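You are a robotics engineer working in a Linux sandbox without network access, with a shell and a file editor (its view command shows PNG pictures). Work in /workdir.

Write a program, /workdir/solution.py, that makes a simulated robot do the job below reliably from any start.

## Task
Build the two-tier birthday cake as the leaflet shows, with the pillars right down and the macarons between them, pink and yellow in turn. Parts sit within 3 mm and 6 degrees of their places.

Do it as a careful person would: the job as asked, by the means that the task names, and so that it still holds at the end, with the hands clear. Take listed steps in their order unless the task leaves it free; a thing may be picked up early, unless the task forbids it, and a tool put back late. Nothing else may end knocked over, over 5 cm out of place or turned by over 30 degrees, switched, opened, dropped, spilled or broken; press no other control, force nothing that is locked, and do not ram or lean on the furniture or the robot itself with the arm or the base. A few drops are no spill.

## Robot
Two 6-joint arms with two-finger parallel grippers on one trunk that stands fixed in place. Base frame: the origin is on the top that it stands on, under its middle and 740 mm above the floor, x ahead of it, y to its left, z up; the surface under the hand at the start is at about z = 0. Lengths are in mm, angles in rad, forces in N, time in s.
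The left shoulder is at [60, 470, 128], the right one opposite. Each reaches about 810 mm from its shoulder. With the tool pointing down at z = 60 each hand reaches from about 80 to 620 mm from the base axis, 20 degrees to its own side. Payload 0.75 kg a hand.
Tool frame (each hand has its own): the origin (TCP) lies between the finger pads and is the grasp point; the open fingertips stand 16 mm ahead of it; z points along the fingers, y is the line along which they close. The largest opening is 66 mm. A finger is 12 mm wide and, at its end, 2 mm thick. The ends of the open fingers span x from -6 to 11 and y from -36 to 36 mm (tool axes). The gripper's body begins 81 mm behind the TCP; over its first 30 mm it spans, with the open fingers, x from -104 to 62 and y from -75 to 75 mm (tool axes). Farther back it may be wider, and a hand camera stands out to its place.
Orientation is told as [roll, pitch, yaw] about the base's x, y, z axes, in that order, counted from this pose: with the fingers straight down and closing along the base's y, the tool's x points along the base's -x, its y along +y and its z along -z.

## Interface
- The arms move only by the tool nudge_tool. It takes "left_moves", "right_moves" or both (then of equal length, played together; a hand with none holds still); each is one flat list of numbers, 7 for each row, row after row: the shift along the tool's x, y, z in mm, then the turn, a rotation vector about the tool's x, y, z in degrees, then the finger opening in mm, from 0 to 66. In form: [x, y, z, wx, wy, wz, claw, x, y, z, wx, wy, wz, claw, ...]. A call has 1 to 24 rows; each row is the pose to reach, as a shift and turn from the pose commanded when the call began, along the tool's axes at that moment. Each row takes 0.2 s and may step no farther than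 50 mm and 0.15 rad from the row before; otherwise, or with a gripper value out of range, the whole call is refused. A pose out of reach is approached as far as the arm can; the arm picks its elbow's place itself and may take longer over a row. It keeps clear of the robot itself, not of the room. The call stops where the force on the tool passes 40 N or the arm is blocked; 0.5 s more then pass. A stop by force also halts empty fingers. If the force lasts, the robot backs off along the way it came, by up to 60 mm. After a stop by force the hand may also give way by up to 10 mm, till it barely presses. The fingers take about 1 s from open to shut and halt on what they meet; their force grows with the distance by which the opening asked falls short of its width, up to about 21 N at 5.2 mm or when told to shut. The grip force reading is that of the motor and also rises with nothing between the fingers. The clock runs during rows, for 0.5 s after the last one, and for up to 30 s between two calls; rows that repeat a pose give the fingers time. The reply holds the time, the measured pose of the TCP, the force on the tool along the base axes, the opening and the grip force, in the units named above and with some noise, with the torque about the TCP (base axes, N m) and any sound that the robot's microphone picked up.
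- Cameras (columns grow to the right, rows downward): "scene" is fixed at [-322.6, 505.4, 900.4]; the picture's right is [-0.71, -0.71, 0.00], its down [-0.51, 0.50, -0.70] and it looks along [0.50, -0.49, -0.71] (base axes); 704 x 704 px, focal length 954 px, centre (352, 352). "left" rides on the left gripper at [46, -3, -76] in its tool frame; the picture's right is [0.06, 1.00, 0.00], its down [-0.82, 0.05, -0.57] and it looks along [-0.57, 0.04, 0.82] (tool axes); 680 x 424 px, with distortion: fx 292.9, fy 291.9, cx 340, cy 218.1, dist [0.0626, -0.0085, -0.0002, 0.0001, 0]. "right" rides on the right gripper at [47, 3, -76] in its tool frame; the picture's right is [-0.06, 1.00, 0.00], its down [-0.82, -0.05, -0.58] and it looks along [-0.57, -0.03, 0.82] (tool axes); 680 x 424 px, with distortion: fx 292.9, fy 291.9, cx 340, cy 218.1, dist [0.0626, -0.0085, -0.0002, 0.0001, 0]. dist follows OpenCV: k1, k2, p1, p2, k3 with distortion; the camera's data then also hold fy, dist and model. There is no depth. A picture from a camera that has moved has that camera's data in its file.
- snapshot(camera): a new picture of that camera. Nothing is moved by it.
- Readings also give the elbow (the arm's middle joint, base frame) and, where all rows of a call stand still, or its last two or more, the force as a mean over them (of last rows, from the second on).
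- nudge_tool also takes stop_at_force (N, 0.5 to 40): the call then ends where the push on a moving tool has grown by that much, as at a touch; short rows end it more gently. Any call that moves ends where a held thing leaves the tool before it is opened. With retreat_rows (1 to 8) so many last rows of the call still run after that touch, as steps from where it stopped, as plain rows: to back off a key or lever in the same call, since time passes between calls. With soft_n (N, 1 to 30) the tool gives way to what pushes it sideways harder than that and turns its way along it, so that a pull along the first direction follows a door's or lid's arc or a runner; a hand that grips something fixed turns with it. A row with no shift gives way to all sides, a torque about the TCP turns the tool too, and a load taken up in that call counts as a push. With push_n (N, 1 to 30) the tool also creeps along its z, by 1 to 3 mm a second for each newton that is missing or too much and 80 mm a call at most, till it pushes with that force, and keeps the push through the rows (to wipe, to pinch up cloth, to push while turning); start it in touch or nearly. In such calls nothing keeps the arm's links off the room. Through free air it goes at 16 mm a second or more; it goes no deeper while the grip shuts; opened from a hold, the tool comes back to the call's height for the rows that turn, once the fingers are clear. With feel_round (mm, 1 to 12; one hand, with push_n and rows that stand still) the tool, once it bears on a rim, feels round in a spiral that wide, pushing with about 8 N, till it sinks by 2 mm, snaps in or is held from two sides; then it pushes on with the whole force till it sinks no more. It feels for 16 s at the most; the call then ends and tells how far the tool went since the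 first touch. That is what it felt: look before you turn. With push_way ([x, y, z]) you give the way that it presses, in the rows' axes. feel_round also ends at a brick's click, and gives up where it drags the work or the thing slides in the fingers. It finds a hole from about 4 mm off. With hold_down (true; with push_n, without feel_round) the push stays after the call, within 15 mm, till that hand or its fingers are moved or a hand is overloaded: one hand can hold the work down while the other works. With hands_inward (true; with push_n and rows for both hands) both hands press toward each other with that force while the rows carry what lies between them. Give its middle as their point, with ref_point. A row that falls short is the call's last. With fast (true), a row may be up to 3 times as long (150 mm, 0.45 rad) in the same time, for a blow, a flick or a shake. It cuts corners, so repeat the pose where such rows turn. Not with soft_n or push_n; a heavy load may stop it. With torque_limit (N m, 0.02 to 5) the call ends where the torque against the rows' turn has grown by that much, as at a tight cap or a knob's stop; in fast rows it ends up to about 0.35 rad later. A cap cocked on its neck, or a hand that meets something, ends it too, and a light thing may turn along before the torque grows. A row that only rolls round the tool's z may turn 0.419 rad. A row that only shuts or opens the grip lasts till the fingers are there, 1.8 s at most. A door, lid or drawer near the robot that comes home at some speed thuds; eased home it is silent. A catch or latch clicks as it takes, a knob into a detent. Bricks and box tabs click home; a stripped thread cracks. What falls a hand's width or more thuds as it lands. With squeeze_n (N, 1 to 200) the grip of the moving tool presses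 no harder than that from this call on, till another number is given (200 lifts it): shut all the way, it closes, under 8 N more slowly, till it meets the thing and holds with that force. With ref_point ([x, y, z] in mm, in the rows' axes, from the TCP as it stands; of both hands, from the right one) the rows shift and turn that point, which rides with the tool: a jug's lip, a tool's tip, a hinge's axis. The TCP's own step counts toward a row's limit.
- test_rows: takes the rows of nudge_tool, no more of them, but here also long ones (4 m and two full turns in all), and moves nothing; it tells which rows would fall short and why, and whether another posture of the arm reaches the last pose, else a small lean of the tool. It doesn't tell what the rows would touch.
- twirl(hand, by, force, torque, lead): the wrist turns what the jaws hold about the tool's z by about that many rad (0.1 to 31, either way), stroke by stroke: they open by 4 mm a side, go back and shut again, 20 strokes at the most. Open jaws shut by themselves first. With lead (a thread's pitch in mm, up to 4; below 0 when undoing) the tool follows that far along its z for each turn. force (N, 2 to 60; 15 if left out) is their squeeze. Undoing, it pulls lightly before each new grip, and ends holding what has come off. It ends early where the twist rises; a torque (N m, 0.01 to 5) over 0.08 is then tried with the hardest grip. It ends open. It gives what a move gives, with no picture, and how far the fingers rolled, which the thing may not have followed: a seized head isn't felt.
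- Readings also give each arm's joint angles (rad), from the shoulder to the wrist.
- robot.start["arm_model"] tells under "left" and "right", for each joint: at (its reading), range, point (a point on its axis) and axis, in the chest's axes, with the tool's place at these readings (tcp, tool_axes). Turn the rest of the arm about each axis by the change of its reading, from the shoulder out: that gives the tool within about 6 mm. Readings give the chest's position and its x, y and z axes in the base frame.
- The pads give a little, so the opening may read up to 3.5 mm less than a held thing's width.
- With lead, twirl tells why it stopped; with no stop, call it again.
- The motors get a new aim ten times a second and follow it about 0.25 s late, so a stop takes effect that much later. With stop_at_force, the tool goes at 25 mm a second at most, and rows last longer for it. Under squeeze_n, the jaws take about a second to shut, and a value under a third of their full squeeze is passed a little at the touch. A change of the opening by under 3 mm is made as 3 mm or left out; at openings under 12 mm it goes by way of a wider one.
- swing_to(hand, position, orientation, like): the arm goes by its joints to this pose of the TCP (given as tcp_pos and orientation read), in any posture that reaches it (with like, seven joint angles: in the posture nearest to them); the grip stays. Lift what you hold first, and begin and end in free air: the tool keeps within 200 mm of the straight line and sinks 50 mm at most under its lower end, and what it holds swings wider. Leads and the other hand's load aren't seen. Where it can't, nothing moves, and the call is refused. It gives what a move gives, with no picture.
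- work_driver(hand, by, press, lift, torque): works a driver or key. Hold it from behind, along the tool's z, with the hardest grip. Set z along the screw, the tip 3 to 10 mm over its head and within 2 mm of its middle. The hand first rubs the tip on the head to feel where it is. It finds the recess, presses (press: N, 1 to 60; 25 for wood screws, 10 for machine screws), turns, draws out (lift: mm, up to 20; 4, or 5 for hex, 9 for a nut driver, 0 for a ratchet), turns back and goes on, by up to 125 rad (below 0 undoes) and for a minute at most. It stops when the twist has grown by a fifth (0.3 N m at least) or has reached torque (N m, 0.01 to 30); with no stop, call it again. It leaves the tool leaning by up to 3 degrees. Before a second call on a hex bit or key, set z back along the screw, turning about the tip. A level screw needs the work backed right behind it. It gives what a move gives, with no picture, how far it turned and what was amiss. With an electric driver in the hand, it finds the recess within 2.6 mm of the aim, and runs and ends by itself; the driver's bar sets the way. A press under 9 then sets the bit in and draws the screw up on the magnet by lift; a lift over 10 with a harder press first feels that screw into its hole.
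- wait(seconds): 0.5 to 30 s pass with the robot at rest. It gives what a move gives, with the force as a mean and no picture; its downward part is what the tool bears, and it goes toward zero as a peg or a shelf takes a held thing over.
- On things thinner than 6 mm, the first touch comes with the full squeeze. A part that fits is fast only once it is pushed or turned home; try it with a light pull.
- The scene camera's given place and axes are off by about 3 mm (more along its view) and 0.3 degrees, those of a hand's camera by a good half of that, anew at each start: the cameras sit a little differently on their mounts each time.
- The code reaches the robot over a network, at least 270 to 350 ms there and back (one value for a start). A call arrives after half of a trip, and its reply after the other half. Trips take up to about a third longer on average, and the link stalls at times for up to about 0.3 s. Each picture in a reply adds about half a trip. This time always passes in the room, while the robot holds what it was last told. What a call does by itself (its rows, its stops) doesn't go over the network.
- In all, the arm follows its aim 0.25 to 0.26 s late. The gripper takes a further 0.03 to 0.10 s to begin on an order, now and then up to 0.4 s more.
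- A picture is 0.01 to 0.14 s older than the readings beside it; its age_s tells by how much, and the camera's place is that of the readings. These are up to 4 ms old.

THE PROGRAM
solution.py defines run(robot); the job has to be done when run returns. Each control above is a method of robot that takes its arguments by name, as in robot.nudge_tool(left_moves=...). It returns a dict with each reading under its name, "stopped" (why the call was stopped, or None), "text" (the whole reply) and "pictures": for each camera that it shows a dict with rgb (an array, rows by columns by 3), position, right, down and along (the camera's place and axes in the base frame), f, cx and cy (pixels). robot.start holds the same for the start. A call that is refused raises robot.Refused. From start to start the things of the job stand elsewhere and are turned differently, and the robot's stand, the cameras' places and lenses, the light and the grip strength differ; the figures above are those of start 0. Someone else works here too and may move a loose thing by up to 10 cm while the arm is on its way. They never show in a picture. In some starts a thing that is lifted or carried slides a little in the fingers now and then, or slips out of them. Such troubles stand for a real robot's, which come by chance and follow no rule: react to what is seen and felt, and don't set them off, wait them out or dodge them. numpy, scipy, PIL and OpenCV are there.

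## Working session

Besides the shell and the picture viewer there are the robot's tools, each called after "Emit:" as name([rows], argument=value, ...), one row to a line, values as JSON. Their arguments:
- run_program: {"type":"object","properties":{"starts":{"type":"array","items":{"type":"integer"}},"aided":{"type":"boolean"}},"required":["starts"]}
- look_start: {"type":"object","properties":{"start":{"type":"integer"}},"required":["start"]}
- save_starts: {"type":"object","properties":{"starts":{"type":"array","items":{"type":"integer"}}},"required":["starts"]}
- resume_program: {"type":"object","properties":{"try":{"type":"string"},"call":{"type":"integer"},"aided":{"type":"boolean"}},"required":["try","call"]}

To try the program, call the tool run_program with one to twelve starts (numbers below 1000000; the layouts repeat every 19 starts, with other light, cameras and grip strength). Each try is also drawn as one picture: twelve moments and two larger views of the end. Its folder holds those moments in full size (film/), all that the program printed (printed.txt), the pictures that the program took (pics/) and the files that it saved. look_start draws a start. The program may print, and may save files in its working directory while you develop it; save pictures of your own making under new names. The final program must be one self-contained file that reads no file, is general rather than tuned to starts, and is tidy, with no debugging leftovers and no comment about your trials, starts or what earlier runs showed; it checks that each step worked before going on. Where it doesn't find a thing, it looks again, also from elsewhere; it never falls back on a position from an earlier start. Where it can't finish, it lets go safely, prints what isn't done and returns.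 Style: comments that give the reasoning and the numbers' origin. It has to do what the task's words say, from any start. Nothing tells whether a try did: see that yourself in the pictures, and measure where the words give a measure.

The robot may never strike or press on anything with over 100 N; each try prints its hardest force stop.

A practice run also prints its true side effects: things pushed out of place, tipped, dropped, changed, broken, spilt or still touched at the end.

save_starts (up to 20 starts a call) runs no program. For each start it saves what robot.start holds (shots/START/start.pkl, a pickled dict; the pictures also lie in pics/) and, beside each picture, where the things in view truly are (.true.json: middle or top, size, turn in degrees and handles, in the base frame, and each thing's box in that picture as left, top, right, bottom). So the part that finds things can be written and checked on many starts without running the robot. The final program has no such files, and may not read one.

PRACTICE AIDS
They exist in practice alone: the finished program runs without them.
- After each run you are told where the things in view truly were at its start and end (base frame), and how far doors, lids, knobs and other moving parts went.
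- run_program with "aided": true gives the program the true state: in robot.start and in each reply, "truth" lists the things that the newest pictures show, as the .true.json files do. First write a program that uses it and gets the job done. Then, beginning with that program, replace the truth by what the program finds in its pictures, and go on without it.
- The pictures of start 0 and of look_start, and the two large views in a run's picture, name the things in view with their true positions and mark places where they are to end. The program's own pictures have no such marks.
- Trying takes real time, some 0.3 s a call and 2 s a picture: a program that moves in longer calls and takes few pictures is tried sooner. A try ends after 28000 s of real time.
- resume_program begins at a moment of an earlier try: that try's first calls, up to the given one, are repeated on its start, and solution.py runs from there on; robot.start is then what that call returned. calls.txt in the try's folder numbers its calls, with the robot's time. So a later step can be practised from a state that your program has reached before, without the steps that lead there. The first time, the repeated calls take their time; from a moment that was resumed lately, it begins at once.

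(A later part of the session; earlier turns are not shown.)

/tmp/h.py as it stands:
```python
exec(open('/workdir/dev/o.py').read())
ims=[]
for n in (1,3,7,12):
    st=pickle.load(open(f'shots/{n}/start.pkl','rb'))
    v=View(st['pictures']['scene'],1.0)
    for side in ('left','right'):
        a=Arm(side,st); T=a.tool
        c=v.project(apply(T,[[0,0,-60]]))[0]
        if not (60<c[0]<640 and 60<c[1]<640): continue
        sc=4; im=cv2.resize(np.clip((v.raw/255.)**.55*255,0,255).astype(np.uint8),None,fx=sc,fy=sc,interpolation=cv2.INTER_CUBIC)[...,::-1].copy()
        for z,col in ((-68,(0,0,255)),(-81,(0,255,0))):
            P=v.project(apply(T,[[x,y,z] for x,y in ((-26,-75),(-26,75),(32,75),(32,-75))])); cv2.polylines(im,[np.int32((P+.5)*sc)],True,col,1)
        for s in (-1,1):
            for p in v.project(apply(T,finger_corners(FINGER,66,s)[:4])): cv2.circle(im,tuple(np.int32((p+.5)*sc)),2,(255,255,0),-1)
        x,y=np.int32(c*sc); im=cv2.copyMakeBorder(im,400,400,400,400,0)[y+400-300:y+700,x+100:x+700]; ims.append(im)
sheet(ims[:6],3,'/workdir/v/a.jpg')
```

```bash
cd /workdir; for d in runs/032_* runs/033_*; do echo $d $(grep -v MOVED $d/dbg.txt | grep "held droop" | cut -c9-75); grep -v MOVED $d/dbg.txt | grep -A3 "fit.*top tier 0... large" | grep "slip" | awk '{printf "%s ", $0}' | sed 's/  */ /g' | cut -c1-330; echo; done; grep -v MOVED runs/033_start47/dbg.txt | grep "seated top\|seated star" | cut -c1-200
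```

```text
runs/032_start0 droop 11.2 squash 0.170 TRUE [299.0, -276.0, 99.0] tilt 10 yaw -106 droop 6.6 squash 0.167 TRUE [299.0, -274.0, 101.0] tilt 7 yaw -108.
 slip [-0.14 0.1 0.06] [ 0. -0.04 -0.08] gap 13.0 slip [ 0.17 0.62 -0.06] [ 0.21 -0.11 -0.09] gap 13.0 slip [-0.35 -0.47 -0.05] [ 0.06 -0. 0.21] gap 13.0 

runs/032_start17 droop 1.6 squash 0.175 TRUE [430.0, -204.0, 100.0] tilt 2 yaw -108.
 slip [0.2 0.31 0. ] [ 0.08 0.24 -0.42] gap 10.7 slip [-0.67 0.83 -0.08] [ 0.12 0.33 -0.06] gap 10.7 slip [ 0.68 -0.56 0.1 ] [-0.11 -0.32 -0.04] gap 10.7 slip [ 0. -0.09 -0.01] [-0.01 0.04 -0. ] gap 10.7 slip [ 0.16 -0.17 0.02] [-0.05 -0.08 0.01] gap 10.7 

runs/032_start2 droop 0.8 squash 0.190 TRUE [379.0, -390.0, 108.0] tilt 0 yaw -109.
 slip [-1.71 0.72 0.01] [-0.3 0.05 -2.26] gap 10.6 slip [0.53 0.54 0.02] [ 0.17 -0.03 0.11] gap 10.6 slip [-0.35 -0.01 0.01] [-0.01 0.02 -0.22] gap 10.6 slip [ 0.48 0.27 -0.04] [0.08 0.01 0.23] gap 10.6 

runs/032_start3 droop 1.3 squash 0.165 TRUE [312.0, -210.0, 107.0] tilt 1 yaw -92.0
 slip [-0.21 -0.37 -0.27] [-0.05 0.16 0.01] gap 11.0 slip [0.64 0.58 0.01] [-0.02 -0.02 0.19] gap 11.0 slip [ 0.1 -0.76 0.06] [ 0.01 -0.13 -0.13] gap 11.0 

runs/032_start4 droop 7.1 squash 0.163 TRUE [371.0, -272.0, 98.0] tilt 7 yaw -71.0
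 slip [ 0.21 -0.47 0.17] [-0.1 -0.03 0.19] gap 13.0 slip [-0.21 0.49 -0.19] [ 0.25 -0.2 -0.04] gap 13.0 slip [ 0.25 -0.08 -0.11] [ 0.13 -0.12 0.15] gap 13.0 slip [-0.32 -0.35 -0.18] [ 0.06 -0.05 -0.05] gap 13.0 

runs/032_start5 droop 2.3 squash 0.183 TRUE [278.0, -249.0, 105.0] tilt 2 yaw -93.0
 slip [-0.35 0.04 -0.04] [-0.33 0. 0.16] gap 11.0 slip [0.12 0.49 0. ] [-0.1 0.02 -0.12] gap 11.0 slip [-0.04 -0.12 -0.03] [-0.01 0.01 -0.1 ] gap 11.0 slip [0. 0.12 0.01] [-0.03 -0. 0.04] gap 11.0 

runs/033_start39 droop 6.4 squash 0.177 TRUE [357.0, -193.0, 100.0] tilt 6 yaw -104.
 slip [0.2 0.19 0.04] [-0.03 0.02 0.27] gap 12.6 slip [-0.22 -0.18 -0.07] [-0.01 -0.01 -0.18] gap 12.6 slip [0.07 0.28 0.01] [ 0.01 -0.01 -0.01] gap 12.6 

runs/033_start44

runs/033_start45

runs/033_start47 droop 0.9 squash 0.208 TRUE [382.0, -193.0, 110.0] tilt 1 yaw -127.
 slip [-0.62 -0.65 -0.24] [-0.28 0.34 0.05] gap 9.8 slip [-0.85 -0.88 -0.11] [-0.21 0.4 -0.23] gap 9.8 slip [-0.03 -0.16 0.04] [ 0.05 -0.11 0.06] gap 9.8 slip [ 0.18 0.23 -0.01] [-0. 0.07 0.02] gap 9.8 slip [0.18 0.29 0.01] [ 0.08 -0.2 0.14] gap 9.8 

runs/033_start48 droop 1.2 squash 0.167 TRUE [374.0, -282.0, 108.0] tilt 1 yaw -98.0
 slip [-0.52 -0.78 -0.21] [-0.15 0.1 -0.14] gap 11.0 slip [-0.16 -0.22 0.01] [-0.16 0.03 0.01] gap 11.0 slip [ 0.17 0.29 -0.04] [ 0.03 -0. 0.06] gap 11.0 slip [-0.33 -0.09 0.01] [-0.13 0.04 -0.08] gap 11.0 

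runs/033_start50 droop 1.6 squash 0.183 TRUE [392.0, -318.0, 106.0] tilt 1 yaw -90.0
 slip [-0.21 0.79 -0.01] [ 0.19 -0.05 -0.38] gap 10.3 slip [ 0.06 0.39 -0.04] [-0.17 0.06 0.13] gap 10.3 slip [ 0.12 -0.34 0.11] [ 0.13 -0.26 -0.08] gap 10.3 

runs/033_start51 droop 10.6 squash 0.156 TRUE [381.0, -315.0, 97.0] tilt 9 yaw -99.0

runs/033_start52 droop 1.2 squash 0.172 TRUE [252.0, -333.0, 107.0] tilt 0 yaw -112.
 slip [-0.03 1.79 -0.34] [-4.41 -1.17 -0.47] gap 12.2 slip [ 0.09 -0.29 0.14] [-0.17 0.12 -0.01] gap 12.2 slip [3.63 0.28 0.39] [-0.14 -0.02 0.16] gap 12.2 

runs/033_start54 droop 8.1 squash 0.174 TRUE [267.0, -290.0, 99.0] tilt 8 yaw -109.0
 slip [ 1.26 -0.48 0.37] [-0.15 0.48 -0.16] gap 13.3 slip [-0.29 0.57 0.06] [0.1 0.06 0.12] gap 13.3 slip [ 0.05 -0.28 -0.15] [-0.03 0.03 -0.04] gap 13.3 

runs/033_start56 droop 4.3 squash 0.171 TRUE [258.0, -253.0, 104.0] tilt 4 yaw -94.0
 slip [-0.15 0.3 -0.08] [-0.17 0.05 0.01] gap 11.7 slip [0.34 0.94 0.01] [ 0.4 -0.06 -0.07] gap 11.7 slip [ 0.13 -0.92 -0.11] [-0.18 0.05 0.28] gap 11.7 

   seated top tier [ -0.72   0.2  122.09] [ 0.18 -0.14  0.39] squash 0.031 agree 0.84 0.55 TRUE [349.0, 57.0, 141.0] tilt 1 yaw -88.0 est-true [ 1.8 -1.7  4.1]
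   seated star [-0.57 -0.11 23.04] [ 0.01  0.58 89.99] squash 0.000 agree 0.93 0.85 TRUE [349.0, 56.0, 202.0] tilt 0 yaw 93.0 est-true [ 2.4 -2.7  1.1]
   seated star [-0.25 -0.33 22.16] [-0.27  0.12 91.38] squash 0.000 agree 0.89 0.92 TRUE [349.0, 56.0, 202.0] tilt 0 yaw 93.0 est-true [ 2.3 -3.   0.2]
```

```bash
cd /workdir && wc -l src/* && cat build.sh
```

```text
   116 src/10_geo.py
   309 src/20_arm.py
   369 src/30_vision.py
   233 src/40_things.py
   176 src/50_moves.py
   164 src/55_grips.py
   220 src/60_find.py
   326 src/70_skills.py
   173 src/80_job.py
  2086 total
#!/bin/sh
# build.sh            -> final solution.py from src (dbg lines stripped)
# build.sh dev/x.py   -> src + dev harness + experiment
cd /workdir
if [ -z "$1" ]; then cat src/*.py | grep -v '^ *dbg(' > solution.py; else cat src/*.py dev/h.py "$@" > solution.py; fi
python3 -c "import ast;ast.parse(open('/workdir/solution.py').read())" && wc -l solution.py
```

```bash
cd /workdir && cat src/10_* src/20_*
```

```text
import copy
import itertools

import cv2
import numpy as np
from scipy.spatial.distance import cdist
from scipy.spatial.transform import Rotation

# ------------------------------------------------------------------------------------------------
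# Geometry. A pose is a 4 x 4 matrix; lengths are in mm.
# ------------------------------------------------------------------------------------------------

UP = np.array([0.0, 0.0, 1.0])
FINGERS_DOWN = np.diag([-1.0, 1.0, -1.0])      # the tool's axes at the orientation [0, 0, 0]
NONE = (-np.inf, None)                         # the score and the choice where there is no choice


def turn(vector):
    return cv2.Rodrigues(np.asarray(vector, float))[0]


def turn_of(matrix):
    return Rotation.from_matrix(matrix[:3, :3]).as_rotvec()


def pose(place=(0, 0, 0), axes=None):
    result = np.eye(4)
    result[:3, 3] = place
    if axes is not None:
        result[:3, :3] = axes
    return result


def inverse(frame):
    return pose(-frame[:3, :3].T @ frame[:3, 3], frame[:3, :3].T)


def apply(frame, points):
    return np.asarray(points, float) @ frame[:3, :3].T + frame[:3, 3]


def shifted(frame, shift):
    return pose(frame[:3, 3] + shift, frame[:3, :3])


def small(six):
    """The pose of a shift (first three) and a rotation vector (last three)."""
    return pose(six[:3], turn(six[3:]))


def six_of(frame):
    return np.r_[frame[:3, 3], turn_of(frame)]


def about_z(angle):
    return turn(UP * angle)


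def heading(angle):
    return np.array([np.cos(angle), np.sin(angle), 0.0])


def bearing(vector):
    return np.arctan2(vector[1], vector[0])


def wrap(angle, period=2 * np.pi):
    return (angle + period / 2) % period - period / 2


def length(vector):
    return float(np.linalg.norm(vector))


def unit(vector):
    return np.asarray(vector, float) / max(length(vector), 1e-9)


def squared_up(axes):
    """The rotation nearest to axes that were given with few digits."""
    left, _, right = np.linalg.svd(np.asarray(axes, float))
    return left @ right


def angle_about(axis, start, end):
    """The turn about the axis that brings one direction as near as can be to another."""
    return np.arctan2(axis @ np.cross(start, end), start @ end - (start @ axis) * (end @ axis))


def between(start, end, part):
    swing = turn_of(end[:3, :3] @ start[:3, :3].T)
    return pose(start[:3, 3] + part * (end[:3, 3] - start[:3, 3]), turn(swing * part) @ start[:3, :3])


def tool_axes(yaw, lean=0.0):
    """Fingers down, closing across the heading `yaw`, their tips leaning toward it by `lean`."""
    return about_z(yaw) @ turn([0, -lean, 0]) @ FINGERS_DOWN


def best(choices):
    """The (score, choice) pair with the highest score."""
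    return max([NONE, *choices], key=lambda choice: choice[0])


class Unknown:
    """A few numbers to be estimated: what they are expected to be, how surely, and the best value so far."""

    def __init__(self, expected, spread):
        self.expected, self.value = np.array(expected, float), np.array(expected, float)
        self.cov = np.diag(np.square(spread, dtype=float))

    @property
    def spread(self):
        return np.sqrt(np.diag(self.cov))


# ------------------------------------------------------------------------------------------------
# The arms
# ------------------------------------------------------------------------------------------------

JOINTS = [0, 1, 3, 4, 5, 6]       # of the seven angles in a reading, the third is no joint
WIDE_OPEN = 66.0
ASTRAY = 35.0                     # mm from its command; sag and friction come to half of that at most
# The elbow is straight at 0.2 rad and the wrist at 0; the last of the reach is kept for sag and corrections.
LEAST_ELBOW, LEAST_WRIST = 0.5, 0.18

# A joint comes to rest short of its command by its friction, and beyond it by its sag (rad, the
# sag per unit of Arm.load). These are starting values; each arm learns the rest as it moves.
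FRICTION = np.array([5.0, 12.0, 8.0, 3.0, 3.0, 5.0]) * 1e-3
SAG = np.array([0.0, 2.8, 3.3, 15.0, 5.0, 0.0]) * 1e-3
# A joint is left alone where its move would shift the fingers by under about a quarter of a mm.
DEAD_BAND = np.array([0.5, 0.6, 0.8, 1.5, 1.5, 4.0]) * 1e-3

# How far an arm truly is from its readings: six joint offsets (rad, largest at the wrist), the
# give of shoulder, elbow and wrist under their load, the stand of its foot in x and y (mm), and the
# seat of the camera (the given "good half" of 3 mm and 0.3 degrees). The usual values are this
# robot's, as its cameras see it.
USUAL_CALIBRATION = np.r_[np.zeros(7), -0.0013, 0.005, np.zeros(3), -1.0, np.zeros(4)]
CALIBRATION_SPREAD = np.r_[np.radians([0.9, 0.7, 0.8, 2.0, 2.0, 3.0]), 0.001, 0.002, 0.008, 9.0, 3.5,
                           1.5, 1.5, 2.0, np.radians([0.2, 0.2, 0.2])]


class Arm:
    """Kinematics of one arm, what it truly does, and what it was last told."""

    def __init__(self, side, start):
        model = start["arm_model"][side]
        chest = pose(start["chest position"], squared_up(np.transpose(start["chest axes"])))
        self.side = side
        self.points = apply(chest, np.array(model["point"])[JOINTS])
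        self.axes = np.array([unit(chest[:3, :3] @ model["axis"][j]) for j in JOINTS])
        self.zero = np.array(model["at"])[JOINTS]
        self.limits = np.array(model["range"])[JOINTS]
        self.home = chest @ pose(model["tcp"], squared_up(np.transpose(model["tool_axes"])))
        self.shoulder = self.points[1]
        self.wrist = apply(inverse(self.home), self.points[4])
        self.calibration = Unknown(USUAL_CALIBRATION, CALIBRATION_SPREAD)
        self.bias = np.zeros(6)                 # what the last picture showed beyond the calibration
        self.opening = WIDE_OPEN
        self.held = None
        self.hold = None                        # the held part's pose in the tool's frame, and its spread
        self.gain = 1.0                         # what makes the work top grey in its camera
        self.way = np.zeros(6)                  # the way that each joint last moved
        self.learned = np.zeros((2, 6))         # what the friction model misses, down and up
        self.read(start)
        self.command = self.angles.copy()
        self.mounts = []
        self.note_mount(start["pictures"][side])

    def read(self, reply):
        side = self.side
        axes = Rotation.from_euler("xyz", reply[side + "_orientation"]).as_matrix() @ FINGERS_DOWN
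        self.read_pose = pose(reply[side + "_tcp_pos"], axes)
        # The tool's pose has more digits than the joint angles, so these are taken from it.
        self.angles = self.solve(self.read_pose, np.array(reply[side + "_joint angles"])[JOINTS], self.chain)
        self.force = np.array(reply[side + "_contact_force"])
        # Around a held thing the pads give, and the fingers stand wider than they read.
        self.gap = max(reply[side + "_opening"], self.held.shape.width + 1 if self.held else 0)
        self.read_gap = reply[side + "_opening"]

    def note_mount(self, picture):
        """The camera's given place on the hand, as the median over the pictures so far."""
        self.mounts.append(six_of(inverse(self.read_pose) @ given_pose(picture)))
        self.mount = small(np.median(self.mounts, axis=0))

    def chain(self, angles):
        """The tool's pose, and a point and the axis of each joint."""
        axes, shift = np.eye(3), np.zeros(3)
        points, lines = np.empty((6, 3)), np.empty((6, 3))
        for j in range(6):
            points[j], lines[j] = axes @ self.points[j] + shift, axes @ self.axes[j]
            step = turn(lines[j] * (angles[j] - self.zero[j]))
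            axes, shift = step @ axes, step @ (shift - points[j]) + points[j]
        return pose(shift, axes) @ self.home, points, lines

    def load(self, angles):
        """Gravity's torque on each joint, about in N m, from rough masses of arm and hand."""
        tool, points, lines = self.chain(angles)
        torque = np.zeros(6)
        for middle, mass, last in (((points[1] + points[2]) / 2, 0.8, 2), ((points[2] + points[4]) / 2, 0.7, 3),
                                   (apply(tool, [0, 0, -120]), 0.8, 6)):
            arms = middle - points[:last]
            torque[:last] += mass * (lines[:last, 1] * arms[:, 0] - lines[:last, 0] * arms[:, 1]) / 100
        return torque

    def offsets(self, angles):
        value = self.calibration.value
        return value[:6] + np.array([0, value[6], value[7], value[8], value[8], 0]) * self.load(angles)

    @property
    def stand(self):
        return np.r_[self.calibration.value[9:11], 0]

    def calibrated(self, angles):
        tool, points, lines = self.chain(angles + self.offsets(angles))
        return shifted(tool, self.stand), points + self.stand, lines

    def truly(self, angles):
        tool, points, lines = self.calibrated(angles)
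        return tool @ small(self.bias), points, lines

    @property
    def tool(self):
        """Where the tool truly is."""
        return self.truly(self.angles)[0]

    @property
    def keeps_level(self):
        """The top tier only hangs in the fingers; an arm that has it must not swing about."""
        return self.held is not None and self.held.shape is TIER

    def frame(self, views=()):
        """The tool's pose as the arm's own view among these has it."""
        own = [view for view in views if view.arm is self]
        return own[0].tool if own else self.tool

    @property
    def camera(self):
        """The camera's true pose in the tool's frame."""
        return self.mount @ small(self.calibration.value[11:])

    def solve(self, goal, seed, model=None):
        """Joint angles near the seed that bring the tool to the goal, or as near as they can."""
        angles = np.array(seed, float)
        weight = np.array([1, 1, 1, 200, 200, 200.0])
        for _ in range(30):
            tool, points, lines = (model or self.truly)(angles)
            miss = np.r_[goal[:3, 3] - tool[:3, 3], turn_of(goal[:3, :3] @ tool[:3, :3].T)] * weight
            if length(miss) < 0.02:
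                break
            slope = np.vstack([np.cross(lines, tool[:3, 3] - points).T, lines.T]) * weight[:, None]
            step = np.linalg.solve(slope.T @ slope + np.eye(6), slope.T @ miss)
            angles = np.clip(angles + step * min(1, 0.4 / np.abs(step).max()), *self.limits.T)
        return angles

    def posture(self, goal):
        """The joint angles, elbow up, for a pose of the tool, in closed form; None where the arm is not at ease."""
        wrist = apply(goal, self.wrist) - self.shoulder - self.stand
        upper, fore = self.points[2] - self.shoulder, self.points[4] - self.points[2]
        if not 150 < length(wrist) < length(upper) + length(fore) or length(wrist[:2]) < 70:
            return None
        bend = np.arccos((wrist @ wrist - upper @ upper - fore @ fore) / (2 * length(upper) * length(fore)))
        steps = np.zeros(6)
        steps[0] = angle_about(self.axes[0], upper + fore, wrist)
        steps[2] = bend - angle_about(self.axes[2], upper, fore)
        swing, elbow = turn(self.axes[0] * steps[0]), turn(self.axes[2] * steps[2])
        steps[1] = angle_about(self.axes[1], upper + elbow @ fore, swing.T @ wrist)
        rest = (swing @ turn(self.axes[1] * steps[1]) @ elbow).T @ goal[:3, :3] @ self.home[:3, :3].T
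        steps[4] = np.arccos(np.clip(self.axes[3] @ rest @ self.axes[5], -1, 1)) - self.zero[4]
        pitch = turn(self.axes[4] * steps[4])
        steps[3] = angle_about(self.axes[3], pitch @ self.axes[5], rest @ self.axes[5])
        rest = (turn(self.axes[3] * steps[3]) @ pitch).T @ rest
        steps[5] = angle_about(self.axes[5], self.axes[4], rest @ self.axes[4])
        angles = wrap(self.zero + steps)
        angles -= self.offsets(angles)
        return angles if self.at_ease(angles) else None

    def at_ease(self, angles, margin=0.12):
        """Clear of the joints' ends, and of a straight elbow or wrist, where joints swing wildly."""
        inside = (angles > self.limits[:, 0] + margin) & (angles < self.limits[:, 1] - margin)
        return inside.all() and angles[2] > LEAST_ELBOW + margin and angles[4] > LEAST_WRIST + margin

    def line(self, corners, seed=None):
        """The postures along straight lines through these poses, from the seed's posture on."""
        postures = [self.angles if seed is None else seed]
        start = self.truly(postures[0])[0]
        for end in corners:
            count = int(span(start, end) / 20) + 1
            for k in range(count):
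                postures.append(self.solve(between(start, end, (k + 1) / count), postures[-1]))
            start = end
        return postures

    def paced(self, postures, step):
        """Postures along a way, the tool at most `step` mm on from each to the next, easing in and out."""
        fine = np.vstack([postures[0]] + [np.linspace(a, b, int(np.abs(b - a).max() / 0.1) + 2)[1:]
                                          for a, b in zip(postures, postures[1:])])
        tools = [self.chain(angles)[0] for angles in fine]
        legs = np.maximum([span(a, b) for a, b in zip(tools, tools[1:])], 180 * np.abs(np.diff(fine, axis=0)).max(1))
        marks = np.r_[0, np.cumsum(legs + 1e-6)]
        count = int(np.ceil(marks[-1] / step))
        speeds = np.r_[0.5, np.ones(count - 1), 0.6, 0.25] if count > 1 else np.ones(1 + (marks[-1] > 5))
        ways = np.cumsum(speeds) / speeds.sum() * marks[-1]
        return np.transpose([np.interp(ways, marks, column) for column in fine.T])

    def lead(self, angles, way):
        """How far the command has to be ahead of these angles for a joint that moves this way."""
        learned = np.where(way > 0, self.learned[1], np.where(way < 0, self.learned[0], self.learned.mean(0)))
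        return FRICTION * way - SAG * self.load(angles) + learned

    def commands(self, postures):
        """The joint commands under which the arm goes through these postures."""
        aim, way = self.angles.copy(), self.way.copy()
        # A joint that goes on the same way keeps the lead that it has now: if it stuck short of
        # its last aim, it is thereby pushed harder.
        rest = np.clip(self.command - aim - self.lead(aim, way),
                       -0.6 * FRICTION - 0.004 * (way < 0), 0.6 * FRICTION + 0.004 * (way >= 0))
        result = []
        for wanted in postures:
            step = wanted - aim
            moves = np.abs(step) > DEAD_BAND
            rest = np.where(moves & (np.sign(step) != way), 0.0, rest * np.exp(-np.abs(step) / 0.2))
            way, aim = np.where(moves, np.sign(step), way), np.where(moves, wanted, aim)
            result.append(aim + self.lead(aim, way) + rest)
        return result, way

    def learn(self, before):
        """After a free move: note how much lead the joints that did move have turned out to need."""
        miss = self.command - self.angles - self.lead(self.angles, self.way)
        for j in np.flatnonzero(np.abs(self.angles - before) > 0.006):
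            self.learned[int(self.way[j] > 0), j] += 0.3 * np.clip(miss[j], -FRICTION[j], FRICTION[j])


def given_pose(picture):
    return pose(picture["position"], squared_up(np.transpose([picture["right"], picture["down"], picture["along"]])))


def span(start, end):
    """The way between two poses in mm; a turn counts as the arc of a point 280 mm out."""
    return max(length(end[:3, 3] - start[:3, 3]), 280 * length(turn_of(inverse(start) @ end)))


class Body:
    """Both arms: turns true poses into rows, and pictures into views."""

    def __init__(self, robot):
        self.robot = robot
        self.left, self.right = self.arms = Arm("left", robot.start), Arm("right", robot.start)

    def other(self, arm):
        return self.right if arm is self.left else self.left

    def take(self, reply):
        for arm in self.arms:
            arm.read(reply)
        return reply

    def anchor(self, arm):
        """Rows count from the commanded pose, which no reading tells; a swing to the spot sets it."""
        arm.way = np.zeros(6)
        arm.command = arm.angles + arm.lead(arm.angles, arm.way)
        goal = arm.chain(arm.command)[0]
        orientation = Rotation.from_matrix(goal[:3, :3] @ FINGERS_DOWN).as_euler("xyz")
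        try:
            self.take(self.robot.swing_to(hand=arm.side, position=goal[:3, 3].tolist(), orientation=orientation.tolist(),
                                          like=np.insert(arm.angles, 2, 0.0).tolist()))
        except self.robot.Refused:
            # It refuses in touch with things. After a stop there, the robot counts from the measured pose.
            arm.command = arm.angles.copy()

    def play(self, arm, commands, **options):
        """Sends an arm's joint commands as rows. Returns whether they ran to the end."""
        rows = [arm.command]
        for command in commands:
            # A row may step 50 mm and 0.15 rad at most.
            jump = inverse(arm.chain(rows[-1])[0]) @ arm.chain(command)[0]
            parts = int(max(length(jump[:3, 3]) / 46, length(turn_of(jump)) / 0.138)) + 1
            rows += list(np.linspace(rows[-1], command, parts + 1)[1:])
        for batch in np.array_split(rows[1:], -(-len(rows[1:]) // 24)):
            shifts = [inverse(arm.chain(arm.command)[0]) @ arm.chain(row)[0] for row in batch]
            moves = [float(v) for shift in shifts for v in (*shift[:3, 3], *np.degrees(turn_of(shift)), arm.opening)]
            reply = self.take(self.robot.nudge_tool(**{arm.side + "_moves": moves}, **options))
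            arm.command = batch[-1]
            if reply["stopped"] or span(arm.read_pose, arm.chain(arm.command)[0]) > ASTRAY:
                dbg('   STOPPED', reply['stopped'], self.robot.n)
                self.anchor(arm)
                return False
        return True

    def follow(self, arm, legs, **options):
        """Takes an arm along legs of (postures, mm a row). Returns whether it ran to the end."""
        before = arm.angles
        plan, arm.way = arm.commands(np.vstack([arm.paced(*leg) for leg in legs]))
        if not self.play(arm, plan, **options):
            return False
        arm.learn(before)
        return True

    def move(self, arm, *corners, step=25.0, **options):
        """Takes the true tool along straight lines through these poses."""
        return self.follow(arm, [(arm.line(corners), step)], **options)

    def settle(self, arm, goal, point=(0, 0, 0), sideways=0.8, upright=2.0, tries=5):
        """Corrects until a point of the tool is this near to its place. Returns what is left."""
        for attempt in range(tries + 1):
            miss = apply(goal, point) - apply(arm.tool, point)
            if attempt == tries or (length(miss[:2]) <= sideways and abs(miss[2]) <= upright):
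                return miss
            self.move(arm, goal, step=12.0)

    def grip(self, arm, opening, **options):
        """Works the fingers alone. A limit on their squeeze lasts until another is given."""
        arm.opening = opening
        self.play(arm, [arm.command], **options)

    def look(self, arm):
        """A view with the robot masked out. What a hand holds is nearer than the other arm."""
        picture = self.robot.snapshot(camera=arm.side)["pictures"][arm.side]
        arm.note_mount(picture)
        view = View(picture, arm)
        for body in arm_bodies(arm, True) + ([] if arm.held else arm_bodies(self.other(arm), False)):
            view.cover(body)
        return view
```

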